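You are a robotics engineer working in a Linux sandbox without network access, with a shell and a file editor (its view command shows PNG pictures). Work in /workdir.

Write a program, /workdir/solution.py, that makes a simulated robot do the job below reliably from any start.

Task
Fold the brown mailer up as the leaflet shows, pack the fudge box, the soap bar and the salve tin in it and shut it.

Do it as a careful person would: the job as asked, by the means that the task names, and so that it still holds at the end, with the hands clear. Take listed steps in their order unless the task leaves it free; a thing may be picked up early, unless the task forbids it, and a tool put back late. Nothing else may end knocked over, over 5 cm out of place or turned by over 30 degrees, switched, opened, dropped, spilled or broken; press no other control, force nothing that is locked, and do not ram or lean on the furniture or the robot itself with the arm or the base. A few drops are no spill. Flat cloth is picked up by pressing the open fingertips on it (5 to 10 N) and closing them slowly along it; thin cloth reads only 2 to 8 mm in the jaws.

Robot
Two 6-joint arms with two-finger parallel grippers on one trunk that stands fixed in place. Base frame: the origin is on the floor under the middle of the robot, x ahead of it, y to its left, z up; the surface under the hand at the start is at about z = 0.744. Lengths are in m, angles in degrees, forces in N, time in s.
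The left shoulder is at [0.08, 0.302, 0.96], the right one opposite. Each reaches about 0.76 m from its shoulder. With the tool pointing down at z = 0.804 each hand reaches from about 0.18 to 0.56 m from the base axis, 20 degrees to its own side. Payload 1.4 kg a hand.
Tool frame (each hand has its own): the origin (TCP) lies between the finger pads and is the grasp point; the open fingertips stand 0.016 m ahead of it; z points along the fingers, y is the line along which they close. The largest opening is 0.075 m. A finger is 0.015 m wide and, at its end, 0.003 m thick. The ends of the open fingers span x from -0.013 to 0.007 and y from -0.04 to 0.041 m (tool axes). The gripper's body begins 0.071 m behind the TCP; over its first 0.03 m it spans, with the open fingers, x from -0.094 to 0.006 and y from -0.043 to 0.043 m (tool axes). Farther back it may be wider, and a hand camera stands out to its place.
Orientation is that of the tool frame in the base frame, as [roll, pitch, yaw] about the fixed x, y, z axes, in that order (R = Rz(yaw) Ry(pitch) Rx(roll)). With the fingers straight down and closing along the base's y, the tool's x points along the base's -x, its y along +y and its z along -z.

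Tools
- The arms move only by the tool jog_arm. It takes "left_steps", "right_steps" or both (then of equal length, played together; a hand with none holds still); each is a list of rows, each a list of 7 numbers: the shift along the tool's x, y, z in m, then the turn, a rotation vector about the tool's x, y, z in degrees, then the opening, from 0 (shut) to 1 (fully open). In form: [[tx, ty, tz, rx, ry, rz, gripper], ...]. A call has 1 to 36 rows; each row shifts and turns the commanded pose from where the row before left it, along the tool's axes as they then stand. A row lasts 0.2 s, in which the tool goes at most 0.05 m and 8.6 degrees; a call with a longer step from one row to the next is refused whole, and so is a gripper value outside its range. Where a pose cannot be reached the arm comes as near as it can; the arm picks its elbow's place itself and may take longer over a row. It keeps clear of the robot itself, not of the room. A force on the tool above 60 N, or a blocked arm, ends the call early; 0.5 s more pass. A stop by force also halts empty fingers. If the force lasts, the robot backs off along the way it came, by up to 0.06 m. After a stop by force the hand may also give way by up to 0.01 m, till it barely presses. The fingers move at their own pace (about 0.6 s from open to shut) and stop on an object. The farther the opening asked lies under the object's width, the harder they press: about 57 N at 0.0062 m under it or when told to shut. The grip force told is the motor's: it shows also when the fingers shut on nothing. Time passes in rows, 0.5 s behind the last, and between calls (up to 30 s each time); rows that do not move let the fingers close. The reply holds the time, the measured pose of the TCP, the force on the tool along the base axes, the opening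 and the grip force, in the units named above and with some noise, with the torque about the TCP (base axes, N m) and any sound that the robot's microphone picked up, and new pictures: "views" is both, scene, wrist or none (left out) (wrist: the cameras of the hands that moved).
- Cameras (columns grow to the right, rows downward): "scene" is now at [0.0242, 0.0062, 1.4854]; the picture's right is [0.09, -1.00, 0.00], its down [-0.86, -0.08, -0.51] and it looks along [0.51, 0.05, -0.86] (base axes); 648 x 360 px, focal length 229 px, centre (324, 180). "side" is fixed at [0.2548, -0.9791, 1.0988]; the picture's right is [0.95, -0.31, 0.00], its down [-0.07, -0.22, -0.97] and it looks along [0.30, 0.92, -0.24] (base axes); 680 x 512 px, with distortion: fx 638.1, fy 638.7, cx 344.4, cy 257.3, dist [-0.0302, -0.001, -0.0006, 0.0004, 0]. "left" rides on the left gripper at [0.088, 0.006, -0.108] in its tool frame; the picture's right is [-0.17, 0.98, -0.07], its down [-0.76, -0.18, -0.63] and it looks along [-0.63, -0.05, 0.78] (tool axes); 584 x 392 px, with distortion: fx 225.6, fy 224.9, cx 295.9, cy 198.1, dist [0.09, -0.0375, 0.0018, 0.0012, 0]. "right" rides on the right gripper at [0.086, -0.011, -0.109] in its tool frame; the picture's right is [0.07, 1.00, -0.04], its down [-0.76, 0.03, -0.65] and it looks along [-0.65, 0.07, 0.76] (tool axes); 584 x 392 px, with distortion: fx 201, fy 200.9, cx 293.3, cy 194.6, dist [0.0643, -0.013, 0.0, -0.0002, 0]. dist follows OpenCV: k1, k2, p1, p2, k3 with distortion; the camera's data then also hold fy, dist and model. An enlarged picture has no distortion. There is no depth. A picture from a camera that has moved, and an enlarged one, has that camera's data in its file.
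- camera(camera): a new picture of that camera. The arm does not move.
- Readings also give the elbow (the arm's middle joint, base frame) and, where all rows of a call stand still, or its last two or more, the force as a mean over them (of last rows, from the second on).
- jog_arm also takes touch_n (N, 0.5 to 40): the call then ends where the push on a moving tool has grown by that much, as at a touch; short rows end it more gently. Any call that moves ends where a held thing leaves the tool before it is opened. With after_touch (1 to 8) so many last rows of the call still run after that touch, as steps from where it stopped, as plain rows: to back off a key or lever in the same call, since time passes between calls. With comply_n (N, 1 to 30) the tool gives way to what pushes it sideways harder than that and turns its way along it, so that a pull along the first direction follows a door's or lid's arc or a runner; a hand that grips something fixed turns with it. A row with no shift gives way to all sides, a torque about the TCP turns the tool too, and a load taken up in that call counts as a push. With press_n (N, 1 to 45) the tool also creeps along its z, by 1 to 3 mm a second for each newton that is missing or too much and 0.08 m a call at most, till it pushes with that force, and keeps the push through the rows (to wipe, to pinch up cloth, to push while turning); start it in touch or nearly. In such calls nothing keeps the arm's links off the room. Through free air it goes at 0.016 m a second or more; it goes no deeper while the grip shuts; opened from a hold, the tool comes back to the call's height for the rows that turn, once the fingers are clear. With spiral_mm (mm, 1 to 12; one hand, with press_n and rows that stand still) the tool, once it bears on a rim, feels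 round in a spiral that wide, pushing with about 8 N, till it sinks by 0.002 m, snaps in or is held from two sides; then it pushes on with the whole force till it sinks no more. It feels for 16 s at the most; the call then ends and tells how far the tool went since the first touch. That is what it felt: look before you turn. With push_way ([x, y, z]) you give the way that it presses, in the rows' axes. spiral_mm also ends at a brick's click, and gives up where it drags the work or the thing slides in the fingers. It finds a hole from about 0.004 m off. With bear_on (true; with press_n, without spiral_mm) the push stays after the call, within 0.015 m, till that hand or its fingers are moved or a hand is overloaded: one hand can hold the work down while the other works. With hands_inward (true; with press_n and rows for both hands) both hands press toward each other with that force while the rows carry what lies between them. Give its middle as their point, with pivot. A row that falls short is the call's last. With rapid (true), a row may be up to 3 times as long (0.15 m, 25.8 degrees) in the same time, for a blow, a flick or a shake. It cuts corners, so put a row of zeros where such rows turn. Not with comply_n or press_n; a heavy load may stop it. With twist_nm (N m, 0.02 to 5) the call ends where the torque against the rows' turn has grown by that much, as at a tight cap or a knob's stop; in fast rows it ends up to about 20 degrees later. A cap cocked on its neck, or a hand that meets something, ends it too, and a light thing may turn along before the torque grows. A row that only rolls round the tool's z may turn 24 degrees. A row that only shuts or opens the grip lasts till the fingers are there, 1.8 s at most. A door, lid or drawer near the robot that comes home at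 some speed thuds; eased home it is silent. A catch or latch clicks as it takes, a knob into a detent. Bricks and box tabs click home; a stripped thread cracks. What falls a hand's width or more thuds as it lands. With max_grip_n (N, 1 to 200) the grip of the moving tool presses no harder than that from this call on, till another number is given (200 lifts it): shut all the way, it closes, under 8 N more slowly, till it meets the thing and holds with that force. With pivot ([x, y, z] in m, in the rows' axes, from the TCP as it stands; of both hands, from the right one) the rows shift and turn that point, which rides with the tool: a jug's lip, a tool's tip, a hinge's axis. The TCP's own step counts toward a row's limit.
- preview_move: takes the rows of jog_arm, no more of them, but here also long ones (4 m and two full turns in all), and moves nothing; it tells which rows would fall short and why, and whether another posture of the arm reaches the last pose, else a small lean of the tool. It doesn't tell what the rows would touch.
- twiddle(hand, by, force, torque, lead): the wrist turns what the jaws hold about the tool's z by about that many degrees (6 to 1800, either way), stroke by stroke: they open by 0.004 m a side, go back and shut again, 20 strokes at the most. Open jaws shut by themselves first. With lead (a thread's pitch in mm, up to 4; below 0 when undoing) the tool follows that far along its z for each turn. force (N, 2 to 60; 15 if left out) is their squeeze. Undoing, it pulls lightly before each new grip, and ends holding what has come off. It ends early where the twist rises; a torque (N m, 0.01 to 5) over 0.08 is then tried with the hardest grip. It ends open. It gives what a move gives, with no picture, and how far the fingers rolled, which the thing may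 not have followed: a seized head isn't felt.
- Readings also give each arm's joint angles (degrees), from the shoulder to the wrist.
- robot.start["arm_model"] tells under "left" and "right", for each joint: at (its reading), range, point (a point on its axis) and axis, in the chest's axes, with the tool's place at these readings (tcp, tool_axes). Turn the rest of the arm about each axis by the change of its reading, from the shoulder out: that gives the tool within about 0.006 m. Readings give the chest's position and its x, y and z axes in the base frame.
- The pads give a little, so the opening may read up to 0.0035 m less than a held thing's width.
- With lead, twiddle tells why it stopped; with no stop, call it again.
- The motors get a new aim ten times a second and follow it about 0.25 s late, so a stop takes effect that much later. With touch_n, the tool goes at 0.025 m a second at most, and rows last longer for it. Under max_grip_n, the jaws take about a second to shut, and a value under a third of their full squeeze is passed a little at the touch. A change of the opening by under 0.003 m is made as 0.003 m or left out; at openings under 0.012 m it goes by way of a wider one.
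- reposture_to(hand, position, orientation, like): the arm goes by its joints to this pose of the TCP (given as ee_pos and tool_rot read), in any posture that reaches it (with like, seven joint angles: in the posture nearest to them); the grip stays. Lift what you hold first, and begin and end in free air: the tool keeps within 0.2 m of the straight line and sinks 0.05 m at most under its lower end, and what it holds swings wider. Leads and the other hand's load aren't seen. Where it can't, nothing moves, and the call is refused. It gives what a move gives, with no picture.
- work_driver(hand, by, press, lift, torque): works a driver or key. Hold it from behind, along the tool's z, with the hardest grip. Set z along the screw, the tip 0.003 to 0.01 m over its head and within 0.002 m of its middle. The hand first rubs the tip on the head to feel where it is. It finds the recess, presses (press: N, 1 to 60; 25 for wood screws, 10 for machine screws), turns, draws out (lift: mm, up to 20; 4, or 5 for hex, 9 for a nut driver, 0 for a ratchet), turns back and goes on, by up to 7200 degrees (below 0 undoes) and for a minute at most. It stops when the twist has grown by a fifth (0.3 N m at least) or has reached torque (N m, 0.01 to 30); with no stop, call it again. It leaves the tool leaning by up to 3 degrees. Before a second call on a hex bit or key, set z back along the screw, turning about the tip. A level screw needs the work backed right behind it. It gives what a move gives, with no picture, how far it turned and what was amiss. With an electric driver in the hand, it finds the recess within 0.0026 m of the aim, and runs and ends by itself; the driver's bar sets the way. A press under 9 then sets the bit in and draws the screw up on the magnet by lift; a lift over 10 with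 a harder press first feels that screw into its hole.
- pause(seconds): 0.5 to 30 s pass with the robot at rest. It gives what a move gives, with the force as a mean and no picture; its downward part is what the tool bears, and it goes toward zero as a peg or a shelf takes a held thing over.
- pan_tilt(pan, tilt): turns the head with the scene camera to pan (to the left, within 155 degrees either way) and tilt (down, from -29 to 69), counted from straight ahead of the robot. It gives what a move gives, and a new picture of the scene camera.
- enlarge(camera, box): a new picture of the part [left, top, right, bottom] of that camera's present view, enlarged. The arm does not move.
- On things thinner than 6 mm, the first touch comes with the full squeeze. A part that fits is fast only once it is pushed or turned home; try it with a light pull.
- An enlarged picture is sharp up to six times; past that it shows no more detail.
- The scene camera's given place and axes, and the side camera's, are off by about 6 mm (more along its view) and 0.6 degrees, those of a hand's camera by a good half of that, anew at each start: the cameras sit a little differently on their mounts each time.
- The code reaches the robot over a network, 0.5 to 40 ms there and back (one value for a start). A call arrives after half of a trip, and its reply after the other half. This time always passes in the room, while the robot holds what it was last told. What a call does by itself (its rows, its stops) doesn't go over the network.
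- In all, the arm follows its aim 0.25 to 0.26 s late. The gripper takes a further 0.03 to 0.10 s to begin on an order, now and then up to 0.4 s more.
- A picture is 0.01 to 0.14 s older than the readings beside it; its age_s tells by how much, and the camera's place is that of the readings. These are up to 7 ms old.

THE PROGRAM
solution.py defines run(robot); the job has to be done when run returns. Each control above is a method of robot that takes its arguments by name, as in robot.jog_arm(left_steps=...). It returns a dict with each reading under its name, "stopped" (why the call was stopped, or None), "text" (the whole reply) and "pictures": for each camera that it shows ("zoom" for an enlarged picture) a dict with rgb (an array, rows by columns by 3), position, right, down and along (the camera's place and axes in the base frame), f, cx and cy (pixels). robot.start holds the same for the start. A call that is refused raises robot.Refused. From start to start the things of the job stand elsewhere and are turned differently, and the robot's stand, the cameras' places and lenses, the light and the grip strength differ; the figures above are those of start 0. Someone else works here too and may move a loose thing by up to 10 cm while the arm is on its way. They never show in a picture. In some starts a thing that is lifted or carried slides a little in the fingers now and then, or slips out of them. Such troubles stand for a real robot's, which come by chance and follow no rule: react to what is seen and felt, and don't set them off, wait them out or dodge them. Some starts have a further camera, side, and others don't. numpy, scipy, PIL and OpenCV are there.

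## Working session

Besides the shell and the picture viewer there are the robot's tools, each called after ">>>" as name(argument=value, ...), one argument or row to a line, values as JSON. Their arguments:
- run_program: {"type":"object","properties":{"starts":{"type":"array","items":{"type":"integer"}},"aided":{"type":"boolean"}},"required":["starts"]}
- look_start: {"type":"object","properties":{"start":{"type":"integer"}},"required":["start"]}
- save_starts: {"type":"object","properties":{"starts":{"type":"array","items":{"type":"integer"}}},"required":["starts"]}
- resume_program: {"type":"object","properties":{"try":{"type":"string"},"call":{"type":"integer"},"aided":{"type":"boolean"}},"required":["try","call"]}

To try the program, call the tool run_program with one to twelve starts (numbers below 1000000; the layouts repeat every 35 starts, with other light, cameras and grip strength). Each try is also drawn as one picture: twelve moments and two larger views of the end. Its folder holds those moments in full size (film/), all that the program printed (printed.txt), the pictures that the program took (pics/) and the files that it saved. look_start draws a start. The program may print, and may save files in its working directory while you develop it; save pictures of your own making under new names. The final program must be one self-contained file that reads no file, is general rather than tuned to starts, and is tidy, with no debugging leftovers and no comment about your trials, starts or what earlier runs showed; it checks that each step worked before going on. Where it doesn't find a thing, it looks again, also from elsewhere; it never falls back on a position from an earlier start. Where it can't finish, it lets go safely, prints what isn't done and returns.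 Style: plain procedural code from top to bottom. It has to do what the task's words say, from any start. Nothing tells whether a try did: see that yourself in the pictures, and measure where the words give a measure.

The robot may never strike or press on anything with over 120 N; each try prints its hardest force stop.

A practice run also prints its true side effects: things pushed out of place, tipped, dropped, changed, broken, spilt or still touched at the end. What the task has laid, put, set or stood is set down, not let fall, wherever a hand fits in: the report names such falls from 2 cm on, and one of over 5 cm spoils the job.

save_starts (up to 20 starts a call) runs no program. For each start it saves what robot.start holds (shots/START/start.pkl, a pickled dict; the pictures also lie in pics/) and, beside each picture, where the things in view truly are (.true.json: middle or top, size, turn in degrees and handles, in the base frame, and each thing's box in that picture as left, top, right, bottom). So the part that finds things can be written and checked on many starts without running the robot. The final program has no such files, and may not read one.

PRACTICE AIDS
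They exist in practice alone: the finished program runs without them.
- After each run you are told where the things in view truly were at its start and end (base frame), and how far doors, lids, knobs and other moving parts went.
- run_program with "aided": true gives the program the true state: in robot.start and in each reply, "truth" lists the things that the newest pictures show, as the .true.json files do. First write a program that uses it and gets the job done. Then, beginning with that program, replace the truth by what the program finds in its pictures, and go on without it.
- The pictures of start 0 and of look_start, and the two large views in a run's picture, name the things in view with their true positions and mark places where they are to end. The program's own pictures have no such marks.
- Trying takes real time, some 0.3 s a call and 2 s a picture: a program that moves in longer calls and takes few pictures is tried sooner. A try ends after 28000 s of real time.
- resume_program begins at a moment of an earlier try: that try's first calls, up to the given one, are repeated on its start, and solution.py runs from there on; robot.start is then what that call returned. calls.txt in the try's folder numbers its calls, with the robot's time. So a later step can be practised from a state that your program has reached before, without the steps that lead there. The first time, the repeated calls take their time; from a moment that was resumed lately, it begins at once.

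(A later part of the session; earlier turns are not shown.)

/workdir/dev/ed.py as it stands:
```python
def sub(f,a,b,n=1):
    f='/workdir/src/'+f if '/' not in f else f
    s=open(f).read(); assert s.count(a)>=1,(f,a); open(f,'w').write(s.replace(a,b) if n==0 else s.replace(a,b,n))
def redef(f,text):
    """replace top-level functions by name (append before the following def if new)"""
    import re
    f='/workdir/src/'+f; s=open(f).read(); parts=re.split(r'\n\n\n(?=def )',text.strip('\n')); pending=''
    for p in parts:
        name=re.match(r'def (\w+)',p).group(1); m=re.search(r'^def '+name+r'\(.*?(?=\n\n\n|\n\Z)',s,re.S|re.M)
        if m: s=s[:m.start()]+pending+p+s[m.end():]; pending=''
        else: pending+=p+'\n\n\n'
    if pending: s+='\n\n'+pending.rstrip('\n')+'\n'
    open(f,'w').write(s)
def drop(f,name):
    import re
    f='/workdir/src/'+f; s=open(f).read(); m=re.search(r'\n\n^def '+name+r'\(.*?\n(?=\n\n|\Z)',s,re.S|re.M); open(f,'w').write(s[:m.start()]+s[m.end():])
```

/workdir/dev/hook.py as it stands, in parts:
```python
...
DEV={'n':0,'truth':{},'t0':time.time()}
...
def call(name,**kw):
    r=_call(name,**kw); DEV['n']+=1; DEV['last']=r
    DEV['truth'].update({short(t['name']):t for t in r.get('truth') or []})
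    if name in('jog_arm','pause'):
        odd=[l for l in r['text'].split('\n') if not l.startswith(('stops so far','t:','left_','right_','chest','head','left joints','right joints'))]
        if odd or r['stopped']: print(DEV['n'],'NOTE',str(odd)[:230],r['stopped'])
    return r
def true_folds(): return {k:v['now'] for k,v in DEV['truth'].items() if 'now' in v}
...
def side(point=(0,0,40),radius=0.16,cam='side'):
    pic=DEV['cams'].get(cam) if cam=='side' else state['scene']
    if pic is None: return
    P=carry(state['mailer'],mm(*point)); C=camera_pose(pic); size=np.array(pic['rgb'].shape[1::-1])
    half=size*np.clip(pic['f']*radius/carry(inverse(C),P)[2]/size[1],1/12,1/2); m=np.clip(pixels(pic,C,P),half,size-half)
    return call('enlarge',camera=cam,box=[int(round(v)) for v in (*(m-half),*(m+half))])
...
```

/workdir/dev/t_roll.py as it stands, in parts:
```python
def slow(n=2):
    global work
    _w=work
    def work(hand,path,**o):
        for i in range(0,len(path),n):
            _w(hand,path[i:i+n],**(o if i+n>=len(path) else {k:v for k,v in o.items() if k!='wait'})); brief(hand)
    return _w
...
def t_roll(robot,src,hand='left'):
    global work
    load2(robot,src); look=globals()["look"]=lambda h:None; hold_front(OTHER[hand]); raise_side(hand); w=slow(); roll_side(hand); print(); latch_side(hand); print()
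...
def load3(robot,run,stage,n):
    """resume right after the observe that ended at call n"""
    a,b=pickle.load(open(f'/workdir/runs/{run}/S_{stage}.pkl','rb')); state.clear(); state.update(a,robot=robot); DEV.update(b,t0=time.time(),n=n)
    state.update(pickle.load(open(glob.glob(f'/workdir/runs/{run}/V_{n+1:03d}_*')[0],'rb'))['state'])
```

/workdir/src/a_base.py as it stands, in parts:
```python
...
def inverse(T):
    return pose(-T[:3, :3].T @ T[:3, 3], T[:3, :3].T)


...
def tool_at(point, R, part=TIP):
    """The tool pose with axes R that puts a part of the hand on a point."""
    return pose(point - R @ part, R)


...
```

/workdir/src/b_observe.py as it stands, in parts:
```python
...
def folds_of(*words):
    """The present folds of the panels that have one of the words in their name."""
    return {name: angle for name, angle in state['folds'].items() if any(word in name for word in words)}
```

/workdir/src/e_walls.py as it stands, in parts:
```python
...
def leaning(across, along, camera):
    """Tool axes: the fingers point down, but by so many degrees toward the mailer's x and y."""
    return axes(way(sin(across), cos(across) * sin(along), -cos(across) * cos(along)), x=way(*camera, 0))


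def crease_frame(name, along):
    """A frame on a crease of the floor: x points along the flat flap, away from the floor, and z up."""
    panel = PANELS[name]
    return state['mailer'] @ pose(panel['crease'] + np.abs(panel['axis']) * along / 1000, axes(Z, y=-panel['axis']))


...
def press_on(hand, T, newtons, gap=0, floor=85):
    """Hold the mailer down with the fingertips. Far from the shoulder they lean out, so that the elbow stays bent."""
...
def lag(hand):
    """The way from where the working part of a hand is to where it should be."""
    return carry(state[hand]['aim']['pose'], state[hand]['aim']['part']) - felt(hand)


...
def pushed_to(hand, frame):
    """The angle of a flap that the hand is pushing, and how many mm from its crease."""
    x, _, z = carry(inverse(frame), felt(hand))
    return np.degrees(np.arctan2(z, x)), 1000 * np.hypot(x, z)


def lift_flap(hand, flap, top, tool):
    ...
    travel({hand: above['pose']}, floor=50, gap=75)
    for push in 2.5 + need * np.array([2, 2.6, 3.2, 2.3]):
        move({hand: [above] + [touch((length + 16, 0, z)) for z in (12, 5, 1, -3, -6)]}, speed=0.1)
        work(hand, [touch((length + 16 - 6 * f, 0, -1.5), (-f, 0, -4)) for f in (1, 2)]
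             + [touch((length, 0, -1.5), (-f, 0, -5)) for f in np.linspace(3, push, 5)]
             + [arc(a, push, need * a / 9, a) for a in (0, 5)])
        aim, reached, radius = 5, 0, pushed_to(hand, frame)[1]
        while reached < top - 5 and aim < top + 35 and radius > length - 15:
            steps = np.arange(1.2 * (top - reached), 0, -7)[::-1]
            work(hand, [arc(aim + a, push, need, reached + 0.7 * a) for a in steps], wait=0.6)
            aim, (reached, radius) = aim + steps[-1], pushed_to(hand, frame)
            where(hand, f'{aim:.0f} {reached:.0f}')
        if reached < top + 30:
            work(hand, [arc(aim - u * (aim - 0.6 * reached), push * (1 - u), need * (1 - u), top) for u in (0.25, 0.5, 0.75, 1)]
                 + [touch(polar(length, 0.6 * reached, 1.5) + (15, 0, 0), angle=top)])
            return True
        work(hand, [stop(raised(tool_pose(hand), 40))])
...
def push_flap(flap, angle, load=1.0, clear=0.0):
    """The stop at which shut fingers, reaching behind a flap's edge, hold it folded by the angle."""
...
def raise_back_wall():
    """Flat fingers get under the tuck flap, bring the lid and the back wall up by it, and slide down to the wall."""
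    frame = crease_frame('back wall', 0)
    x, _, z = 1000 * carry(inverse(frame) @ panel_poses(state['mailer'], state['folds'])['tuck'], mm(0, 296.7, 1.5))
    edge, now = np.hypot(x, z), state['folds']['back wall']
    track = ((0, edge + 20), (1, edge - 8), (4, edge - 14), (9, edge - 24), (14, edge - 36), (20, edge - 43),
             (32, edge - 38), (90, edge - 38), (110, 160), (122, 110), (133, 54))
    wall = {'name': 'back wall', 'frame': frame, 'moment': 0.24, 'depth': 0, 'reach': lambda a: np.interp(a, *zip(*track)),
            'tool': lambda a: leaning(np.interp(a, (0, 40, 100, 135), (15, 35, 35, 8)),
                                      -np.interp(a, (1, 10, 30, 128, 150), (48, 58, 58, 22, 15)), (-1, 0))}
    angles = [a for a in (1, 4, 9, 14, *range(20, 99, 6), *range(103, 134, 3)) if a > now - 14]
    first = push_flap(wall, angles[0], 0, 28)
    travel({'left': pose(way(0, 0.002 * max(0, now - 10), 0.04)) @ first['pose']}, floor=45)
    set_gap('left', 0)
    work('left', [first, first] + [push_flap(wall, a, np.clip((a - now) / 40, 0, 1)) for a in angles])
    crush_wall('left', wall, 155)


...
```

```bash
cd /workdir && python3 - <<'E'
exec(open('/workdir/dev/ed.py').read())
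sub('e_walls.py',"steps = np.arange(1.2 * (top - reached), 0, -7)[::-1]","steps = np.arange(min(1.2 * (top - reached), 9 if reached else 99), 0, -7)[::-1]")
E
ls runs/155_start134/V_* | head -4; cat > solution.py <<'E'
exec(open('/workdir/dev/hook.py').read()); exec(open('/workdir/dev/t_roll.py').read())
def brief(hand):
    fr=crease_frame('back wall',0); a,r=pushed_to(hand,fr); e=1000*inverse(fr)[:3,:3]@lag(hand)
    call('camera',camera='scene'); f=true_folds()
    if 'side' in DEV['cams']: side((0,170,60),0.2)
    else: call('camera',camera='right')
    print(DEV['n'],f"a{a:.0f} r{r:.0f} lag {e[0]:.0f},{e[2]:.0f}",*[f"{f[k]:.0f}" for k in ('back wall','lid','tuck')],end=' | ')
    if f['lid']>45: raise SystemExit
def run(robot):
    load3(robot,'155_start134','front',196); slow(2)
    press_on('right', tool_at(on(209, -15, 3), leaning(4, 23, (-0.18, -1))), 30, gap=38, floor=90)
    try: raise_back_wall()
    except SystemExit: pass
E
```

```text
runs/155_start134/V_180_fold_front_wall.pkl
runs/155_start134/V_197_fold_back_wall.pkl
runs/155_start134/V_218_fold_back_wall.pkl
runs/155_start134/V_231_shift_mailer.pkl
```

>>> resume_program(
  try="155_start134",
  call=197,
  aided=true,
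)

```text
start 134: the program ran to its end; ended at 304 s after 105 calls; force stops 0; side effects: farm box right inner is still touched; picture: runs/158_start134/film.png
truly, at the start (base frame, m): brown mailer middle [0.453, 0.154, 0.751], turned -141.0 degrees; fudge box middle [0.386, 0.383, 0.759], turned 86.0 degrees; brown mailer inside top [0.456, 0.151, 0.753], turned -141.0 degrees; soap bar middle [0.293, 0.428, 0.76], turned -20.0 degrees; salve tin middle [0.508, -0.343, 0.759], turned 163.0 degrees; brown mailer right inner wall middle [0.297, 0.026, 0.751], turned to 0.0 degrees (shut 90.0, open 0.0); brown mailer right wall top middle [0.324, 0.048, 0.751], turned to 0.0 degrees (shut 90.0, open 0.0); brown mailer front wall middle [0.395, 0.224, 0.751], turned to 0.0 degrees (shut 90.0, open 0.0); brown mailer right outer wall middle [0.352, 0.071, 0.751], turned to -0.0 degrees (shut 90.0, open 0.0); brown mailer right back ear middle [0.417, 0.007, 0.751], turned to 0.0 degrees (shut 90.0, open 0.0); brown mailer right front ear middle [0.302, 0.147, 0.751], turned to -0.0 degrees (shut 90.0, open 0.0); brown mailer left front ear middle [0.49, 0.301, 0.751], turned to -0.0 degrees (shut 90.0, open 0.0); brown mailer right lid wing middle [0.483, -0.057, 0.751], turned to 0.0 degrees (shut 90.0, open 0.0); brown mailer back wall middle [0.511, 0.083, 0.751], turned to -0.0 degrees (shut 90.0, open 0.0); brown mailer left outer wall middle [0.554, 0.237, 0.751], turned to -0.0 degrees (shut 90.0, open 0.0); brown mailer left wall top middle [0.582, 0.26, 0.751], turned to 0.0 degrees (shut 90.0, open 0.0)
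truly, at the end (base frame, m): brown mailer middle [0.382, -0.022, 0.751], turned -17.0 degrees; fudge box middle [0.386, 0.383, 0.759], turned 86.0 degrees; brown mailer inside top [0.383, -0.018, 0.753], turned -17.0 degrees; soap bar middle [0.293, 0.428, 0.76], turned -20.0 degrees; salve tin middle [0.508, -0.343, 0.759], turned 163.0 degrees; brown mailer right inner wall middle [0.575, -0.082, 0.751], turned to 0.3 degrees (shut 90.0, open 0.0); brown mailer back wall middle [0.408, 0.063, 0.763], turned to 21.7 degrees (shut 90.0, open 0.0); brown mailer right wall top middle [0.541, -0.071, 0.751], turned to -0.3 degrees (shut 90.0, open 0.0); brown mailer lid middle [0.433, 0.142, 0.798], turned to 1.9 degrees (shut 90.0, open 0.0); brown mailer right outer wall middle [0.507, -0.061, 0.751], turned to -0.0 degrees (shut 90.0, open 0.0); brown mailer right front ear middle [0.47, -0.127, 0.783], turned to -40.6 degrees (shut 90.0, open 0.0); brown mailer left back ear middle [0.292, 0.098, 0.763], turned to 0.0 degrees (shut 90.0, open 0.0); brown mailer left lid wing middle [0.327, 0.175, 0.799], turned to 0.1 degrees (shut 90.0, open 0.0); brown mailer right back ear middle [0.524, 0.026, 0.763], turned to 0.0 degrees (shut 90.0, open 0.0); brown mailer right lid wing middle [0.539, 0.11, 0.799], turned to 0.1 degrees (shut 90.0, open 0.0); brown mailer tuck flap middle [0.451, 0.201, 0.849], turned to 47.4 degrees (shut 90.0, open 0.0)
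truly, parts that move: brown mailer right inner wall turns from 90 (shut) to 0 (open) degrees: 0 at the start, 0 to 0.3 on the way, 0.3 at the end; brown mailer right wall top turns from 90 (shut) to 0 (open) degrees: 0 at the start, -0.3 to 0 on the way, -0.3 at the end; brown mailer front wall turns from 90 (shut) to 0 (open) degrees: 0 at the start, -0.1 to 160.3 on the way, 93.6 at the end; brown mailer right outer wall turns from 90 (shut) to 0 (open) degrees: -0 at the start, -0.1 to -0 on the way, -0 at the end; brown mailer right back ear turns from 90 (shut) to 0 (open) degrees: 0 at the start, 0 to 0 on the way, 0 at the end; brown mailer right front ear turns from 90 (shut) to 0 (open) degrees: -0 at the start, -75 to -0 on the way, -40.6 at the end; brown mailer left front ear turns from 90 (shut) to 0 (open) degrees: -0 at the start, -75 to -0 on the way, -40.6 at the end; brown mailer right lid wing turns from 90 (shut) to 0 (open) degrees: 0 at the start, 0 to 0.1 on the way, 0.1 at the end
203 a1 r243 lag 1,-2 -0 0 47 | 206 a3 r209 lag 1,1 -0 0 47 | 209 a12 r195 lag -8,3 4 4 55 | 212 a24 r191 lag -10,2 11 11 63 | 215 a37 r194 lag -7,-4 21 14 64 | 218 a49 r193 lag -5,-5 26 15 81 | 221 a62 r193 lag -3,-6 38 16 81 | 224 a74 r193 lag -0,-8 51 16 80 | 227 a86 r194 lag 1,-9 64 16 78 | 230 a100 r189 lag 9,-13 23 2 50 | 233 a108 r163 lag 6,5 22 2 49 | 236 a114 r150 lag 4,4 22 2 49 | 239 a120 r123 lag 4,6 22 2 49 | 242 a128 r94 lag 3,10 22 2 49 | 245 a139 r64 lag 5,12 22 2 49 | 248 a146 r48 lag 4,14 22 2 49 | 251 a160 r42 lag -0,21 22 2 49 | 254 a174 r40 lag -5,26 22 2 49 | 257 a174 r40 lag -8,20 22 2 49 | 260 a174 r40 lag -8,20 22 2 49 | 263 a174 r40 lag -8,20 22 2 49 | 266 a174 r40 lag -8,20 22 2 49 | 269 a174 r40 lag -8,20 22 2 49 | 272 a174 r40 lag -8,20 22 2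 49 |      fw=94 rbe=0 rfe=-41 lfe=-41 bw=22 l=2 lbe=0 t=49
277 a161 r42 lag -4,18 22 2 49 | 280 a142 r47 lag -0,11 22 2 49 | 283 a129 r50 lag 2,6 22 2 49 | 286 a116 r52 lag 2,3 22 2 49 | 289 a106 r54 lag 3,1 22 2 49 | 292 a94 r52 lag 0,2 22 2 49 | 295 a82 r52 lag -1,2 22 2 49 | 298 a72 r52 lag -0,2 22 2 49 | 301 a62 r51 lag 0,3 22 2 47 |
```

```bash
cd /workdir && python3 - <<'E'
exec(open('/workdir/dev/ed.py').read())
sub('e_walls.py','''    track = ((0, edge + 20), (1, edge - 8), (4, edge - 14), (9, edge - 24), (14, edge - 36), (20, edge - 43),
             (32, edge - 38), (90, edge - 38), (110, 160), (122, 110), (133, 54))
''','''    if sum(folds_of('back wall', 'lid', 'tuck').values()) > 30:
        track = [(1, 184), (4, 176), (9, 168), (20, 165), (90, 165), (110, 150)]
    else:
        track = [(1, edge - 8), (4, edge - 14), (9, edge - 24), (14, edge - 36), (20, edge - 43), (32, edge - 38),
                 (90, edge - 38), (110, 160)]
    track += [(122, 110), (133, 54)]
''')
sub('e_walls.py',"first = push_flap(wall, angles[0], 0, 28)","first = push_flap(wall, angles[0], 0, max(28, x + 20 - wall['reach'](angles[0])))")
E
sed -i 's/slow(2)/slow(3)/' solution.py
```

```text
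(no output)
```

>>> resume_program(
  try="155_start134",
  call=197,
  aided=true,
)

```text
start 134: the program ran to its end; ended at 303 s after 87 calls; force stops 0; side effects: farm box right inner is still touched; picture: runs/159_start134/film.png
truly, at the start (base frame, m): brown mailer middle [0.453, 0.154, 0.751], turned -141.0 degrees; fudge box middle [0.386, 0.383, 0.759], turned 86.0 degrees; brown mailer inside top [0.456, 0.151, 0.753], turned -141.0 degrees; soap bar middle [0.293, 0.428, 0.76], turned -20.0 degrees; salve tin middle [0.508, -0.343, 0.759], turned 163.0 degrees; brown mailer right inner wall middle [0.297, 0.026, 0.751], turned to 0.0 degrees (shut 90.0, open 0.0); brown mailer right wall top middle [0.324, 0.048, 0.751], turned to 0.0 degrees (shut 90.0, open 0.0); brown mailer front wall middle [0.395, 0.224, 0.751], turned to 0.0 degrees (shut 90.0, open 0.0); brown mailer right outer wall middle [0.352, 0.071, 0.751], turned to -0.0 degrees (shut 90.0, open 0.0); brown mailer right back ear middle [0.417, 0.007, 0.751], turned to 0.0 degrees (shut 90.0, open 0.0); brown mailer right front ear middle [0.302, 0.147, 0.751], turned to -0.0 degrees (shut 90.0, open 0.0); brown mailer left front ear middle [0.49, 0.301, 0.751], turned to -0.0 degrees (shut 90.0, open 0.0); brown mailer right lid wing middle [0.483, -0.057, 0.751], turned to 0.0 degrees (shut 90.0, open 0.0); brown mailer back wall middle [0.511, 0.083, 0.751], turned to -0.0 degrees (shut 90.0, open 0.0); brown mailer left outer wall middle [0.554, 0.237, 0.751], turned to -0.0 degrees (shut 90.0, open 0.0); brown mailer left wall top middle [0.582, 0.26, 0.751], turned to 0.0 degrees (shut 90.0, open 0.0)
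truly, at the end (base frame, m): brown mailer middle [0.381, -0.024, 0.751], turned -17.0 degrees; fudge box middle [0.386, 0.383, 0.759], turned 86.0 degrees; brown mailer inside top [0.382, -0.02, 0.753], turned -17.0 degrees; soap bar middle [0.293, 0.428, 0.76], turned -20.0 degrees; salve tin middle [0.508, -0.343, 0.759], turned 163.0 degrees; brown mailer right inner wall middle [0.575, -0.082, 0.751], turned to 0.3 degrees (shut 90.0, open 0.0); brown mailer back wall middle [0.397, 0.029, 0.784], turned to 97.2 degrees (shut 90.0, open 0.0); brown mailer right wall top middle [0.541, -0.072, 0.751], turned to -0.3 degrees (shut 90.0, open 0.0); brown mailer right outer wall middle [0.507, -0.061, 0.751], turned to -0.0 degrees (shut 90.0, open 0.0); brown mailer lid middle [0.395, 0.02, 0.873], turned to -2.4 degrees (shut 90.0, open 0.0); brown mailer left back ear middle [0.292, 0.078, 0.784], turned to -39.4 degrees (shut 90.0, open 0.0); brown mailer right front ear middle [0.468, -0.134, 0.78], turned to -40.6 degrees (shut 90.0, open 0.0); brown mailer left lid wing middle [0.288, 0.052, 0.874], turned to -0.0 degrees (shut 90.0, open 0.0); brown mailer right back ear middle [0.512, 0.012, 0.784], turned to -39.4 degrees (shut 90.0, open 0.0); brown mailer right lid wing middle [0.501, -0.012, 0.874], turned to -0.0 degrees (shut 90.0, open 0.0); brown mailer front wall middle [0.363, -0.085, 0.783], turned to 81.6 degrees (shut 90.0, open 0.0)
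truly, parts that move: brown mailer right inner wall turns from 90 (shut) to 0 (open) degrees: 0 at the start, 0 to 0.3 on the way, 0.3 at the end; brown mailer right wall top turns from 90 (shut) to 0 (open) degrees: 0 at the start, -0.3 to 0 on the way, -0.3 at the end; brown mailer front wall turns from 90 (shut) to 0 (open) degrees: 0 at the start, 0 to 93.6 on the way, 81.6 at the end; brown mailer right outer wall turns from 90 (shut) to 0 (open) degrees: -0 at the start, -0 to -0 on the way, -0 at the end; brown mailer right back ear turns from 90 (shut) to 0 (open) degrees: 0 at the start, -72.6 to 0 on the way, -39.4 at the end; brown mailer right front ear turns from 90 (shut) to 0 (open) degrees: -0 at the start, -40.6 to -0 on the way, -40.6 at the end; brown mailer left front ear turns from 90 (shut) to 0 (open) degrees: -0 at the start, -40.6 to -0 on the way, -40.6 at the end; brown mailer right lid wing turns from 90 (shut) to 0 (open) degrees: 0 at the start, 0 to 0.1 on the way, -0 at the end
203 a1 r194 lag -10,-3 -0 0 51 | 206 a9 r182 lag -18,10 5 5 48 | 209 a28 r181 lag -18,0 19 14 48 | 212 a50 r181 lag -9,-14 40 16 47 | 215 a70 r182 lag 1,-18 60 16 47 | 218 a87 r182 lag 4,-18 79 14 47 | 221 a106 r181 lag 15,-23 98 14 47 | 224 a113 r147 lag 5,-2 108 10 47 | 227 a122 r117 lag 6,-1 119 9 47 | 230 a133 r77 lag 9,-3 134 6 47 | 233 a135 r72 lag 15,-10 137 6 47 | 236 a142 r73 lag 15,-12 142 6 47 | 239 a147 r73 lag 13,-16 147 5 47 | 242 a148 r73 lag 14,-14 149 1 47 | 245 a150 r73 lag 15,-12 151 -3 47 | 248 a153 r73 lag 17,-9 156 -12 47 | 251 a157 r73 lag 19,-4 160 -14 47 | 254 a158 r73 lag 19,-4 160 -15 47 | 257 a158 r72 lag 19,-3 161 -15 47 | 260 a158 r72 lag 19,-3 161 -15 47 | 263 a158 r72 lag 18,-3 160 -15 47 |      fw=82 rbe=-73 rfe=-41 lfe=-41 bw=160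 l=-15 lbe=-73 t=47
268 a147 r57 lag 7,5 150 -3 47 | 271 a128 r53 lag 3,3 132 -2 47 | 274 a111 r53 lag 2,2 117 -2 47 | 277 a95 r51 lag 1,3 100 -2 47 | 280 a76 r51 lag -1,4 97 -2 47 | 283 a62 r52 lag -0,2 97 -2 47 |
```

```bash
cd /workdir && cat src/g_pack.py src/h_lid.py; sed -n '/SAVED box/,$p' runs/155_start137/log.txt | grep -v " at \[" | cut -c1-170
```

```text
# ---------------------------------------------------------------- packing

SIDE_IN_BOX = {'fudge box': -1, 'soap bar': 1, 'salve tin': 0}


def look_inside():
    """See which of the goods are in the box, and between which corners, in mm, each of them lies."""
    observe({})
    picture, camera = close_up(on(0, 0, 30), 0.11)
    x, y = np.meshgrid(np.arange(-92, 93), np.arange(-58, 59))
    points = carry(state['mailer'], np.stack([x, y, 0 * x + 23], -1) / 1000)
    rgb = cv2.blur(colours_at(picture, pixels(picture, camera, points)), (3, 3))
    card = np.median(colours_at(picture, pixels(picture, camera, [[on(a, 57, 52) for a in range(-70, 71)]]))[0], 0)
    hue, green, light = np.moveaxis(tints(rgb, card) - tints(card, card), 2, 0)
    state['packed'], free = {}, light > -0.9
    for name, mask in (('soap bar', (green > 0.15) & (hue < 0.2)), ('salve tin', (hue > 0.33) & (light > 0)),
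                       ('fudge box', (hue < -0.11) & (light > -0.3))):
        mask = cv2.morphologyEx(cv2.morphologyEx(np.uint8(mask & free), cv2.MORPH_CLOSE, disc(4)), cv2.MORPH_OPEN, disc(4)) > 0
        if mask.sum() > 400:
            state['packed'][name], free = np.percentile(np.c_[x[mask], y[mask]], (0.1, 99.9), 0), free & ~mask


def berth(name):
    """Where an item lies in the box, in mm from the middle: the tin between the others, and all clear of the wings."""
    fudge, soap, tin = (1000 * state['goods'][kind]['size'][1] for kind in GOODS)
    half, packed = min(79.5, (fudge + soap + tin + 22) / 2), state['packed']
    if name == 'salve tin':
        return np.clip((packed['fudge box'][1, 0] + packed['soap bar'][0, 0]) / 2, -20, 20) if len(packed) == 2 else 0
    return fudge / 2 - half if name == 'fudge box' else half - soap / 2


def inside_box(name, inward=0, up=0):
    """The tool pose that brings an item to the box's floor. The hand leans off the near wall, so one edge lands first."""
    s = SIDE_IN_BOX[name]
    x = berth(name) - s * inward
    level = grip_pose(state['mailer'] @ pose(mm(x, 1, 3) + TALL * Z, turn(Z, 90)), PACKING_PITCH[0])
    return raised(about(on(x - 500 * s * state['goods'][name]['size'][1], 0, 3), way(0, -1, 0), 16 * s) @ level, up)


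def put_in(name):
    """Bring an item into the box, unless it isn't gripped or slips out on the way."""
    taken = pick_up(name, PACKING_PITCH)
    if taken is None:
        return
    hand = taken[0]
    if fly(hand, aside(hand, inside_box(name, 14, 35))):
        observe({})
        over = pose(way(0, -0.02, 0)) @ inside_box(name, 14, 78)
        way_down = [inside_box(name, *at) for at in ((14, 76), (14, 72), (14, 68), (12, 50), (8, 34), (3, 28))]
        if move({hand: [stop(T) for T in [aside(hand, over), over] + way_down]}, wait=0.4):
            look(hand)
            aim = pose(0.7 * lag(hand) * (1, 1, 0))
            set_down(hand, aim @ inside_box(name), 12, 1000 * GOODS[name]['give'] + 4 + 3 * abs(SIDE_IN_BOX[name]))
            where(hand)
            move({hand: [stop(aim @ T) for T in way_down[:1:-1] + [over]]})
            stand_by(hand)
            return
    open_and_rise(hand, 50)
    stand_by(hand)


def draw_in(hand):
    """Shut fingertips go down by the wall on the hand's side, and draw the goods clear of where the wing comes down."""
    s = ACROSS[hand]
    R = turn(way(0, -s, 0), 19) @ leaning(0, PACKING_PITCH[0], (0, -1))
    path = [tool_at(on(s * x, 7, z), R) for x, z in ((70, 85), (72, 65), (83, 44), (88, 34), (88, 26), (88, 18), (86, 15),
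                                                     (82, 15), (79, 15), (79, 15), (83, 20), (83, 36))]
    over = pose(way(0, -0.02, 0)) @ path[0]
    travel({hand: over}, gap=0)
    move({hand: [stop(T) for T in path + path[1::-1] + [over]]}, speed=0.1)
    stand_by(hand)


def pack_goods():
    look_inside()
    for name in GOODS:
        for _ in range(7):
            if name in state['packed']:
                break
            if astray(box_place()) > 2:
                hold_front('right')
                release('right')
            find_item(name)
            if choose_grip(name, state['goods'][name]['pose'], PACKING_PITCH) is None:
                put_aside(name)
            else:
                put_in(name)
                look_inside(); inbox()
        require(name in state['packed'], f'the {name} cannot be packed')
    for hand in HANDS * 2:
        if max((ACROSS[hand] * corners[:, 0]).max() for corners in state['packed'].values()) > 79:
            draw_in(hand)
            look_inside(); inbox()


# ---------------------------------------------------------------- shutting

def fold_wing(hand, top=158):
    """One finger brings the wing round, the other backs the lid, and they squeeze the crease till it stays."""
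    s, name, R = ACROSS[hand], hand + ' wing', from_side(hand, 0, 60, 0)

    def at(angle, load=1.0, clear=0):
        load = load * min(1, angle / 18)
        folds = {'lid': state['folds']['lid'] + 12 * load * max(0, cos(angle)), name: angle}
        poses = panel_poses(state['mailer'], {**state['folds'], **folds})
        point = carry(poses[name], mm(s * 126, 182, -clear))
        gap = 1000 * carry(inverse(poses['lid']), point)[2] + np.interp(angle, (0, 60, 100, 130), (0, 20, 14, 0))
        force = 3.1 * load * (poses[name][:3, 2] - way(0, 1, 0) * max(0, -cos(angle)))
        part = pad(R, way(0, -1, 0), max(gap, 0) + np.interp(angle, (10, 110), (8, 0)))
        return dict(stop(tool_at(point, R, part), max(gap, 0), force, part), folds=folds)

    outside = pose(way(s * 0.045, 0, 0.015))
    travel({hand: outside @ at(0, 0, 25)['pose']}, gap=0)
    work(hand, [at(0, 0, 25)] + [at(a) for a in np.linspace(0, 60, 11)]); look(hand)
    work(hand, [at(a) for a in np.linspace(66, 108, 8)]); look(hand)
    work(hand, [at(a) for a in np.linspace(114, top, 8)], wait=4); look(hand)
    work(hand, [at(a, np.interp(a, (90, top), (0, 0.6))) for a in np.linspace(top - 10, 55, 9)]
         + [stop(outside @ at(55, 0)['pose'])])


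def fold_wings():
    for hand in ('right', 'left'):
        name = hand + ' wing'
        for _ in range(3):
            if state['folds'][name] < 84:
                hold_front(OTHER[hand])
                fold_wing(hand)
                stand_by(hand)
                observe({name: 93})
                release(OTHER[hand])
        require(state['folds'][name] > 80, f'the {name} does not stay folded')


def tuck_stop(hand, lid, tuck, load=1.0, clear=0):
    """The stop at which shut fingers, on the tuck flap's edge or face, hold the lid and the flap at their angles."""
    s, folds = ACROSS[hand], {'lid': lid, 'tuck': tuck}
    poses = panel_poses(state['mailer'], {**state['folds'], **folds})
    R = leaning(0, np.interp(lid + tuck, (100, 170), (84, 50)), (s, 0))
    up = 20 if lid + tuck < 96 else 0
    part = pad(R, -Z, np.interp(lid + tuck, (110, 170), (4, 0)) + 0.3 * up) - mm(0, 0, up)
    point = carry(poses['tuck'], mm(0, 276.7 + up, 0)) + mm(0, 0, clear)
    levers = [np.cross(way(1, 0, 0), point - carry(poses[name], PANELS[name]['crease'])) for name in folds]
    moments = (0.2 * np.clip(lid / 18, 0, 1), 0.23 * np.clip((tuck - state['folds']['tuck']) / 18, 0, 1))
    force = load * np.linalg.lstsq(levers, moments, rcond=None)[0]
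    return dict(stop(tool_at(point, R, part), 0, force, part), folds=folds)


def bend_tuck(hand):
    """Level fingers press on the edge of the upright tuck flap, which bends it and leaves the lid standing."""
    lid, tuck = state['folds']['lid'], state['folds']['tuck']
    travel({hand: tuck_stop(hand, lid, tuck, 0, 35)['pose']}, floor=150, gap=0)
    work(hand, [tuck_stop(hand, lid, tuck, 0, c) for c in (15, 7, 2)]
         + [tuck_stop(hand, np.interp(a, (60, 110), (lid, 8)), a, 0.8) for a in np.arange(tuck, 113, 4)], wait=2)
    look2(hand)
    work(hand, [tuck_stop(hand, a / 20, a, (a - 50) / 120) for a in range(100, 49, -10)] + [tuck_stop(hand, 0, 50, 0, 35)])


def cage_stop(hand, lid, tuck, wider=0.0):
    """The stop at which one fingertip on the tuck flap and one behind the lid hold both at their angles."""
    s, folds = ACROSS[hand], {'lid': lid, 'tuck': tuck}
    poses = panel_poses(state['mailer'], {**state['folds'], **folds})
    R = leaning(-s * 40, np.clip(lid + tuck / 2 - 88, 0, 30), (s, 0))
    point = carry(poses['tuck'], mm(-s * 40, 274, 0))
    gap = 1000 * carry(inverse(poses['lid']), point)[2] / abs(R[:, 1] @ poses['lid'][:3, 2]) + wider
    on_tuck = 3.8 * min(1, (tuck - state['folds']['tuck']) / 45)
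    on_lid = max(0, np.interp(lid, (50, 66), (2.1, 3.3)) * min(1, (lid - state['folds']['lid']) / 20) - on_tuck * (0.42 + 1.35 * cos(tuck)))
    part = pad(R, way(0, -1, 0), gap) + mm(6, 0, 0)
    force = on_tuck * poses['tuck'][:3, 2] + on_lid * poses['lid'][:3, 2]
    return dict(stop(tool_at(point, R, part), gap, force, part), folds=folds)


def tuck_in(hand):
    lid, tuck = state['folds']['lid'], state['folds']['tuck']
    first = cage_stop(hand, lid, tuck, 14)
    travel({hand: raised(first['pose'], 35)}, floor=150, gap=first['gap'])
    work(hand, [dict(first, pose=raised(first['pose'], 8))]
         + [cage_stop(hand, lid + u * (50 - lid), tuck + 8, 14 - 10 * u) for u in np.linspace(0, 1, 12)], wait=0.4)
    steer(hand, [cage_stop(hand, 50, a) for a in (*np.linspace(tuck + 12, 117, 12), *[117] * 3)]
          + [cage_stop(hand, a, 115) for a in range(52, 69, 2)], 3)
    look2(hand)
    last = state[hand]['aim']
    R = last['pose'][:3, :3]
    spot = carry(inverse(panel_poses(state['mailer'], {**state['folds'], 'lid': 68})['lid']) @ last['pose'],
                 pad(R, way(0, 1, 0), last['gap']) + mm(6, 0, 0))

    def pressing(angle, gap, newtons):
        P = panel_poses(state['mailer'], {**state['folds'], 'lid': angle})['lid']
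        R = leaning(-ACROSS[hand] * 40, np.interp(angle, (68, 88), (30, 0)), (ACROSS[hand], 0))
        part = pad(R, way(0, 1, 0), gap) + mm(6, 0, 0)
        return dict(stop(tool_at(carry(P, spot), R, part), gap, newtons * P[:3, 2], part), folds={'lid': angle, 'tuck': 100})

    work(hand, [pressing(68, g, 3) for g in (48, 54, 60)])
    work(hand, [pressing(a, 60, 3) for a in range(70, 91, 2)] + [pressing(90, 60, f) for f in (6, 9, 12)], wait=5)
    look2(hand)
    work(hand, [pressing(90, 60, 2), pressing(85, 60, 0), pressing(60, 60, 0)], wait=2)


def press_lid(hand):
    """Shut fingertips press a lid home whose tuck flap is already inside."""
    def at(angle):
        return tool_at(carry(panel_poses(state['mailer'], {**state['folds'], 'lid': angle})['lid'], mm(0, 215, 0)),
                       leaning(-ACROSS[hand] * 20, 0, (0, -1)))

    press_on(hand, at(state['folds']['lid']), 4, floor=45)
    move({hand: [stop(at(90), force=-4 * Z), stop(at(90), force=-12 * Z)]}, speed=0.03, wait=5)
    let_go(hand)


def see_lid(hand):
    """See how far the lid is shut. From above that can't be told, so a hand's camera looks from the side."""
    travel({hand: tool_at(on(ACROSS[hand] * 120, -45, 220), from_side(hand, 22, 30, 0))}, gap=75)
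    move({hand: [state[hand]['aim']]}, wait=0.2)
    shut = {'lid': 90, 'tuck': 88}
    state['folds'].update(lid=20, tuck=60)
    state['folds'] = fit_mailer(*hand_camera(hand), shut, {'x', 'y', 'yaw', *JOINTS} - set(shut))[1]
    print('side view',F('lid'),F('tuck')); pickle.dump((hand_camera(hand),{k:v for k,v in state.items() if k not in('robot','inside','room','scene')}),open(f"H_{DEV['n']}.pkl",'wb')); some('lid','tuck')
    park()


def shut_lid():
    for attempt in range(4):
        if state['folds']['lid'] > 20:
            see_lid('right')
        if state['folds']['lid'] > 86:
            return
        require(attempt < 3, 'the lid does not stay shut')
        if state['folds']['lid'] > 62:
            press_lid('right')
        else:
            press_on('left', tool_at(on(-95, 0, 68.5), leaning(33, 5, (0, -1))), 28, floor=45)
            for _ in range(3):
                if state['folds']['tuck'] < 52 and state['folds']['lid'] < 20:
                    bend_tuck('right')
                    stand_by('right')
                    observe({'tuck': 65})
            require(state['folds']['tuck'] > 45, 'the tuck flap does not stay bent')
            state['folds']['tuck'] = min(state['folds']['tuck'], 75)    # free, a crease springs back at least so far
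            tuck_in('right')
            let_go(*HANDS)
        observe({'lid': 90, 'tuck': 88})
SAVED box at call 447 t=610 real=1339
look_inside 449 t=610 moved 0,0,0.0  | err -0.5,1.3,0.3 true lwt=94 liw=86 rwt=93 riw=86
455 t=614 see fudge box ('fudge box', array([ 296., -327.]), 87, array([100.,  47.]), 3.7)
459 t=617 see fudge box ('fudge box', array([ 296., -332.]), 86, array([101.,  47.]), 4.1)
464 t=624 pick fudge box ('right', 44.7)
put_in 467 t=625 moved 0,0,0.0  | err -0.2,0.8,0.1 true lwt=94 liw=86 rwt=93 riw=86
471 -167,42 lag -3,7 g45 90 93 86 | 473 t=633 set True [409.  53.]
look_inside 477 t=637 moved -3,4,-0.5  | err 0.0,0.5,0.0 true lwt=94 liw=86 rwt=93 riw=86
   goods [('fudge', [-54, -1, 14], 91, 0), ('soap', [-366, -111, 9], 65, 0), ('salve', [-413, 144, 9], -127, 0)]
   seen {'fudge': [[-76, -31], [-36, 47]]}
489 t=639 see soap bar ('soap bar', array([301., 365.]), 156, array([71., 46.]), 5.8)
492 t=643 see soap bar ('soap bar', array([301., 371.]), -25, array([70., 45.]), 0.3)
496 t=648 pick soap bar ('left', 46.8)
499 t=653 set True [298. 407.]
502 t=656 see soap bar ('soap bar', array([300., 398.]), 135, array([70., 45.]), 0.3)
505 t=657 see soap bar ('soap bar', array([300., 398.]), 135, array([70., 45.]), 0.3)
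509 t=660 see soap bar ('soap bar', array([301., 405.]), 135, array([70., 45.]), 0.3)
513 t=666 pick soap bar ('left', 46.8)
put_in 516 t=668 moved 0,0,0.0  | err -0.6,0.5,0.3 true lwt=94 liw=86 rwt=93 riw=86
520 -165,42 lag -5,8 g47 90 94 86 | 522 t=676 set True [413. -48.]
look_inside 526 t=680 moved 1,3,0.8  | err -1.0,0.1,0.4 true lwt=94 liw=86 rwt=93 riw=86
   goods [('fudge', [-54, -1, 14], 90, 0), ('soap', [54, 3, 12], 90, 0), ('salve', [-414, 143, 9], -128, 0)]
   seen {'soap ': [[30, 76], [-33, 36]], 'fudge': [[-76, -31], [-36, 47]]}
533 t=682 see salve tin ('salve tin', array([553., 415.]), 6, array([52., 52.]), 2.1)
537 t=686 see salve tin ('salve tin', array([554., 420.]), 53, array([52., 52.]), 0.5)
542 t=692 pick salve tin ('left', 51.0)
put_in 545 t=694 moved 0,0,0.0  | err -1.0,0.1,0.4 true lwt=94 liw=86 rwt=93 riw=86
549 -120,33 lag -3,5 g51 90 94 86 | 551 t=702 set True [414.   1.]
look_inside 555 t=705 moved -3,1,0.0  | err -0.9,0.5,0.9 true lwt=94 liw=86 lw=0 riw=87
   goods [('fudge', [-57, -1, 14], 91, 0), ('soap', [65, 4, 12], 90, 0), ('salve', [1, 2, 12], -132, 0)]
   seen {'soap ': [[41, 87], [-33, 36]], 'salve': [[-23, 27], [-24, 25]], 'fudge': [[-77, -33], [-35, 48]]}
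look_inside 564 t=716 moved 0,0,0.0  | err -0.8,0.3,0.5 true lwt=94 liw=86 lw=0 riw=87
   goods [('fudge', [-55, -1, 14], 91, 0), ('soap', [63, 10, 12], 90, 0), ('salve', [3, 2, 12], -132, 0)]
   seen {'soap ': [[38, 85], [-29, 42]], 'salve': [[-23, 27], [-24, 25]], 'fudge': [[-77, -33], [-35, 48]]}
look_inside 573 t=724 moved 0,0,0.0  | err -0.9,0.2,0.4 true lwt=94 liw=86 lw=0 riw=87
   goods [('fudge', [-55, -1, 14], 91, 0), ('soap', [60, 17, 12], 88, 0), ('salve', [3, 2, 12], -132, 0)]
   seen {'soap ': [[35, 83], [-23, 50]], 'salve': [[-23, 27], [-24, 25]], 'fudge': [[-77, -33], [-35, 48]]}
SAVED packed at call 578 t=726 real=1536
slide 584 t=736 moved -4,4,2.3 fw=89 | err -0.4,-0.6,0.7 true lwt=94 liw=86 lw=0 riw=87
589 5,122 lag 4,-0 g54 90 93 87 | 592 -30,127 lag 8,-1 g49 90 93 87 | 595 -50,125 lag 3,-1 g17 90 93 87 | fold_wings 599 t=756 moved 2,2,-1.8 rw=94 | err -0.7,3.0,0.3 tru
release 606 t=762 moved 0,-2,0.5 lfe=90 lbe=90 rfe=90 rbe=90 | err -0.8,0.2,0.5 true lwt=94 liw=86 riw=87
slide 613 t=770 moved 0,0,-0.0 fw=89 | err -0.4,0.2,-0.2 true lwt=94 liw=86 riw=87
618 8,118 lag 1,3 g54 90 94 86 | 621 -26,125 lag 3,0 g49 90 94 86 | 624 -48,122 lag 1,2 g17 90 94 86 | fold_wings 628 t=788 moved -1,-1,0.7 lw=92 | err -0.7,0.3,-0.0 true
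release 635 t=794 moved 0,0,0.2 lfe=90 lbe=90 rfe=90 rbe=90 | err -0.6,0.5,0.5 true lwt=94 liw=86 riw=87
SAVED wings at call 637 t=795 real=1789
     rw=94 l=7 bw=90 t=116 lw=92
shut_lid 649 t=817 moved 1,-1,-0.0 l=2 t=65 | err -0.4,-0.2,0.2 true lwt=94 liw=86
     rw=94 l=66 bw=90 t=120 lw=92
     rw=94 l=78 bw=91 t=99 lw=92
shut_lid 674 t=854 moved 1,0,-0.3 l=90 t=88 | err -0.2,0.6,0.1 true l=78 t=99 lwt=94 liw=86 riw=87
side view 90.0 88.5
     l=78 t=99
     rwt=92 l=78 bw=91 t=99 fw=89 lwt=94
SAVED shut at call 685 t=862 real=1927
```

```bash
cd /workdir && sed -n 1,175p src/d_lay.py
```

```text
# ---------------------------------------------------------------- laying the blank square before the robot

def on(x, y, z):
    """A place on the mailer, in mm, as a point in the room."""
    return carry(state['mailer'], mm(x, y, z))


def raised(T, height):
    return pose(mm(0, 0, height)) @ T


def aside(hand, T):
    """A tool pose, moved out to the hand's own side of the work and turned as the arm turns."""
    tip, foot = carry(T, TIP), (0.06, 0.3 * SIDE[hand], 0)
    out = np.array([np.clip(tip[0], 0.35, 0.42), SIDE[hand] * max(0.28, SIDE[hand] * tip[1]), tip[2]])
    return tool_at(out, turn(Z, heading(out - foot) - heading(tip - foot)) @ T[:3, :3])


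def travel(targets, floor=110, gap=None):
    """Take hands to their poses. They turn beside the work, so many mm over the table, and come in from there."""
    paths = {}
    for hand, T in targets.items():
        start = aside(hand, state[hand]['aim']['pose'])
        paths[hand] = [stop(start)] + swing(hand, aside(hand, T), state['table'] + floor / 1000, gap, start) + [stop(T)]
    move(paths, spin=80)


def stand_by(*hands):
    """Hands wait beside the work, out of the scene camera's view of it."""
    move({hand: [stop(aside(hand, state[hand]['aim']['pose']))] for hand in hands})


def lift_off(*hands):
    """Hands stop pressing, where they have got to, and rise."""
    move({hand: [stop(tool_pose(hand)), stop(raised(tool_pose(hand), 95))] for hand in hands}, speed=0.12)


def can_go(hand, T, margin=6):
    """Whether the arm gets to a tool pose, and the hand keeps off the leaflet there, which leans back."""
    corners = carry(T, HAND_CORNERS)
    corners[:, 0] -= 0.3 * (corners[:, 2] - state['table'])
    return look_up('room', corners).min() > 0.012 and leeway(hand, T) > margin


def in_reach(hand, T):
    """Whether the robot lets the open hand come down to a tool pose, and to one a little nearer to its body."""
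    arm, near = dict(state[hand]), pose(-0.008 * X) @ T
    rows = [next_row(hand, aim) for aim in swing(hand, raised(near, 55), state['table'] + 0.055, 75) + [stop(near, 75)]]
    state[hand] = arm
    return 'fall short' not in call('preview_move', **{hand + '_steps': rows})['text']


def grip_pose(place, pitch, roll=0):
    """The tool pose that grips an item across its width, the fingers pitched toward its x."""
    R = place[:3, :3] @ turn(X, roll) @ axes((sin(pitch), 0, -cos(pitch)), x=-X)
    return tool_at(carry(place, mm(0, 0, -5)), R, TIP - mm(0, 0, 8))


def choose_grip(name, place, pitches):
    """The best hand, turn of the item's pose, pitch and roll for gripping it there; None if it is out of reach."""
    others = [item_corners(other, item['pose'], item['size']) for other, item in state['goods'].items() if other != name]
    turns = range(0, 360, 20) if name == 'salve tin' else (0, 180, 12, -12, 168, 192)
    hand, options = 'left' if place[1, 3] > 0 else 'right', []
    for yaw, pitch, roll in [(yaw, pitch, roll) for yaw in turns for pitch in pitches for roll in (0, 10, -10)]:
        T = grip_pose(place @ pose(axes=turn(Z, yaw)), pitch, roll)
        askew = (roll != 0) + (name != 'salve tin' and yaw % 180 != 0)
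        if can_go(hand, T, 5) and can_go(hand, raised(T, 60), 5) and not (askew and pitches == PACKING_PITCH):
            fingers = carry(T, mm(*[(x, y, z) for y in (-42, 42) for x, z in ((4, -5), (-3, 16), (-25, 0))]))
            crowded = sum(cv2.pointPolygonTest(cv2.convexHull(np.float32(corners[:, :2])), tuple(point[:2]), True) > -0.004
                          for corners in others for point in fingers)
            options.append((20 * crowded + 25 * askew + abs(pitch - 15) / 4 - min(leeway(hand, T), 30), yaw, pitch, roll))
    for _, yaw, pitch, roll in sorted(options)[:60]:
        if in_reach(hand, grip_pose(place @ pose(axes=turn(Z, yaw)), pitch, roll)):
            return hand, yaw, pitch, roll
    return None


def fly(hand, T, gap=None, **options):
    """Take a hand over the table to a pose beside the mailer."""
    return move({hand: swing(hand, T, state['table'] + 0.055, gap)}, speed=0.25, spin=70, **options)


def pick_up(name, pitches):
    """Grip an item and raise it. Returns the hand, the item's pose and the grip's; None if that didn't work."""
    for _ in range(4):
        place = state['goods'][name]['pose']
        choice = choose_grip(name, place, pitches)
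        if choice is None:
            return None
        hand, yaw, pitch, roll = choice
        place = place @ pose(axes=turn(Z, yaw))
        fly(hand, raised(grip_pose(place, pitch, roll), 55), 75, wait=0.4)
        item = see_item(name, *hand_camera(hand), distance_to(place[:, 3]) < 0.15)
        if item is None:
            return None
        state['goods'][name] = item
        turned = wrap(2 * heading(place[:3, :3].T @ item['pose'][:3, 0])) / 2 * (name != 'salve tin')
        if np.linalg.norm(offset(place, item['pose'])[0]) < 0.02 and abs(turned) < 12:
            break
    else:
        return None
    place = pose(item['pose'][:3, 3], turn(Z, turned + wrap(2 * yaw) / 2 * (name != 'salve tin')) @ place[:3, :3])
    grip = grip_pose(place, pitch, roll)
    move({hand: [stop(raised(grip, 40), min(75, 1000 * item['size'][1] + 22)), stop(raised(grip, 8)), stop(grip)]}, speed=0.1)
    width = 1
    while opening(hand) < width - 0.001:
        width = opening(hand)
        move({hand: [stop(grip, 0)]}, wait=0.6, max_grip_n=GOODS[name]['grip'] * (1 + min(state['slips'], 2) / 3))
    state['carrying'] = (hand, grip) if abs(width - item['size'][1]) < 0.008 else None
    if state['carrying'] and move({hand: [stop(raised(grip, 10)), stop(raised(grip, 40))]}, speed=0.08):
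        if abs(opening(hand) - width) < 0.003:
            item['size'] = item['size'] * (width + GOODS[name]['give']) / item['size'][1]
            return hand, place, grip
    open_and_rise(hand, 75)
    return None


def open_and_rise(hand, gap, height=60):
    state['carrying'] = None
    T = state[hand]['aim']['pose']
    move({hand: [stop(T, gap)] * 4 + [stop(raised(T, 10)), stop(raised(T, height))]}, speed=0.12, max_grip_n=200)


def set_down(hand, T, height=60, slack=16):
    """Lower what the hand carries till it stands, and let go. False if it slipped out before."""
    held = move({hand: [stop(raised(T, up)) for up in (14, 8, 4, 1, -2)]}, speed=0.1)
    open_and_rise(hand, 1000 * opening(hand) + slack, height)
    return held


HUB = np.array([0.396, 0.036])     # where the middle of the blank lies while it is turned
ANY_PITCH, PACKING_PITCH = (-30, -15, 0, 15, 32, 45), (35,)


def elbow_room(points):
    """How far the middle of an item lies from where it would be in the way of the folding."""
    busy = ((HUB, 0.33), (carry(wall_place(), mm(10, 325, 0)), 0.115), (carry(box_place(), mm(262, -8, 0)), 0.07))
    return np.min([np.linalg.norm(points[..., :2] - middle[:2], axis=-1) - radius for middle, radius in busy], 0)


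def free_places(name, side):
    """Poses on the table, near ones first, where an item is out of the way and easy to take again."""
    grid = table_grid(CELL) + TALL * Z
    needs = [state['inside'] - 0.075, state['room'] - 0.06, side * grid[..., 1] - 0.1]
    needs += [distance_to(item['pose'][:, 3]) - 0.115 for other, item in state['goods'].items() if other != name]
    wishes = [2 * elbow_room(grid), elbow_room(grid) - 0.04, state['room'] - 0.12, distance_to(on(0, 60, 0)) - 0.32,
              grid[..., 0] - 0.3, 0.56 - grid[..., 0]]
    cost = distance_to(state['goods'][name]['pose'][:, 3]) - 200 * np.minimum(needs, 0).sum(0) - 8 * np.minimum(wishes, 0).sum(0)
    spots = grid[::3, ::3].reshape(-1, 3)[cost[::3, ::3].argsort(None)[:12]]
    return [pose(spot, turn(Z, yaw)) for spot in spots for yaw in (0, 20, -20, 40, -40, 60, -60, 90, -90)]


def put_aside(name):
    """Move an item to where it is out of the way and can be gripped as the packing needs."""
    taken = pick_up(name, ANY_PITCH)
    if taken is not None:
        hand, place, grip = taken
        for spot in free_places(name, SIDE[hand]) + [pose(place[:3, 3])]:
            goal = spot @ pose(axes=place[:3, :3])
            T = goal @ inverse(place) @ grip
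            if can_go(hand, T) and can_go(hand, raised(T, 60)) and any(
                    can_go(hand, grip_pose(goal @ pose(axes=turn(Z, yaw)), PACKING_PITCH[0]), 15) for yaw in (0, 180)):
                break
        if fly(hand, raised(T, 40)):
            set_down(hand, T)
        else:
            open_and_rise(hand, 75)
    find_item(name)


def clear_table():
    """Find the goods, and move those aside that lie where the mailer is folded."""
    for name in GOODS:
```

```bash
cd /workdir && for d in runs/155_* runs/149_*; do echo $(basename $d | cut -c10-) $(grep " pick " $d/log.txt | awk '{print $4,$6,$7}' | tac | sort -u -k1,1 | tr -d "(),'" | awk '{printf "%s%s ",substr($2,1,1),$3}') : $(grep "goods \[" $d/log.txt | tail -n +2 | python3 -c "
import sys
for l in sys.stdin:
    g={n:(p,y) for n,p,y,t in eval(l.split('goods')[1])}
    print(g['fudge'][0][0],g['salve'][0][0] if abs(g['salve'][0][0])<90 else '.',g['soap'][0][0],end=' | ')
") $(grep "seen {" $d/log.txt | tail -1| python3 -c "
import sys
for l in sys.stdin:
    g=eval(l.split('seen')[1]); print(min(v[0][0] for v in g.values()),max(v[0][1] for v in g.values()))"); done; grep -n "GOODS = " -A8 src/c_items.py
```

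```text
130 l40.5 r52.1 l45.8 : -54 . 54 | -53 8 63 | -55 6 55 | -76 76
131 l39.2 r55.0 l42.7 : -57 . 57 | -58 0 60 | -78 79
133 l39.0 l41.9 :
134 :
135 r39.4 l55.6 l42.9 : -57 . 53 | -61 -4 56 | -59 -4 56 | -78 77
136 l39.5 l54.2 r45.6 : -59 . 55 | -59 -2 59 | -59 -2 59 | -59 -2 58 | -78 79
137 r44.7 l51.0 l46.8 : -54 . 54 | -57 1 65 | -55 3 63 | -55 3 60 | -77 83
138 l39.6 r50.6 l48.0 : -57 . 51 | -59 -4 55 | -78 78
139 l42.2 r49.6 l42.5 : -55 . 57 | -54 1 58 | -75 77
140 l41.5 r49.3 l44.9 : -56 . 59 | -56 0 59 | -76 79
141 l41.3 l49.0 r46.4 : -55 . 55 | -57 -3 54 | -77 76
142 l43.3 r52.7 l41.8 : -57 . 56 | -58 1 60 | -58 1 60 | -79 79
104 l42.2 N l42.5 : -56 . 55 | -76 75
119 l38.9 r49.8 :
122 r37.6 l49.1 l46.6 : -54 . 54 | -55 -1 60 | -75 80
123 l41.4 r50.6 l42.7 : -55 . 53 | -58 -2 55 | -78 75
124 l38.7 r49.0 l43.7 : -54 . 56 | -53 1 57 | -73 76
125 l38.6 r48.2 l44.9 : -60 . 52 | -59 -3 55 | -78 76
127 l42.5 r52.9 l47.2 : -52 . 55 | -59 0 60 | -58 0 59 | -80 79
128 l38.9 l48.5 :
129 l38.6 r47.7 l41.4 : -57 . 52 | -57 -3 54 | -75 74
161 l38.8 r47.9 l42.5 : -57 . 55 | -57 -2 55 | -75 75
78 l44.3 r49.6 l47.5 : -55 . 54 | -57 -1 56 | -79 78
96 l38.7 r55.0 l42.7 : -58 . 57 | -57 0 58 | -76 78
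7:GOODS = {   # usual size; colour as in tints(), and how much it varies; the grip it bears, and how far it gives in it
8-    'fudge box': {'size': (0.09, 0.042), 'tint': (0.45, 0.0, 0.95), 'spread': (0.22, 0.06, 0.3), 'grip': 3, 'give': 0.003},
9-    'soap bar': {'size': (0.07, 0.045), 'tint': (0.5, 0.22, 0.55), 'spread': (0.2, 0.09, 0.3), 'grip': 6, 'give': 0.001},
10-    'salve tin': {'size': (0.052, 0.052), 'tint': (1.6, 0.25, 0.7), 'spread': (0.6, 0.2, 0.35), 'grip': 6, 'give': 0.001},
11-}
12-
13-
14-def disc(radius, hole=0):
15-    far = np.hypot(*np.mgrid[-radius:radius + 1, -radius:radius + 1])
```

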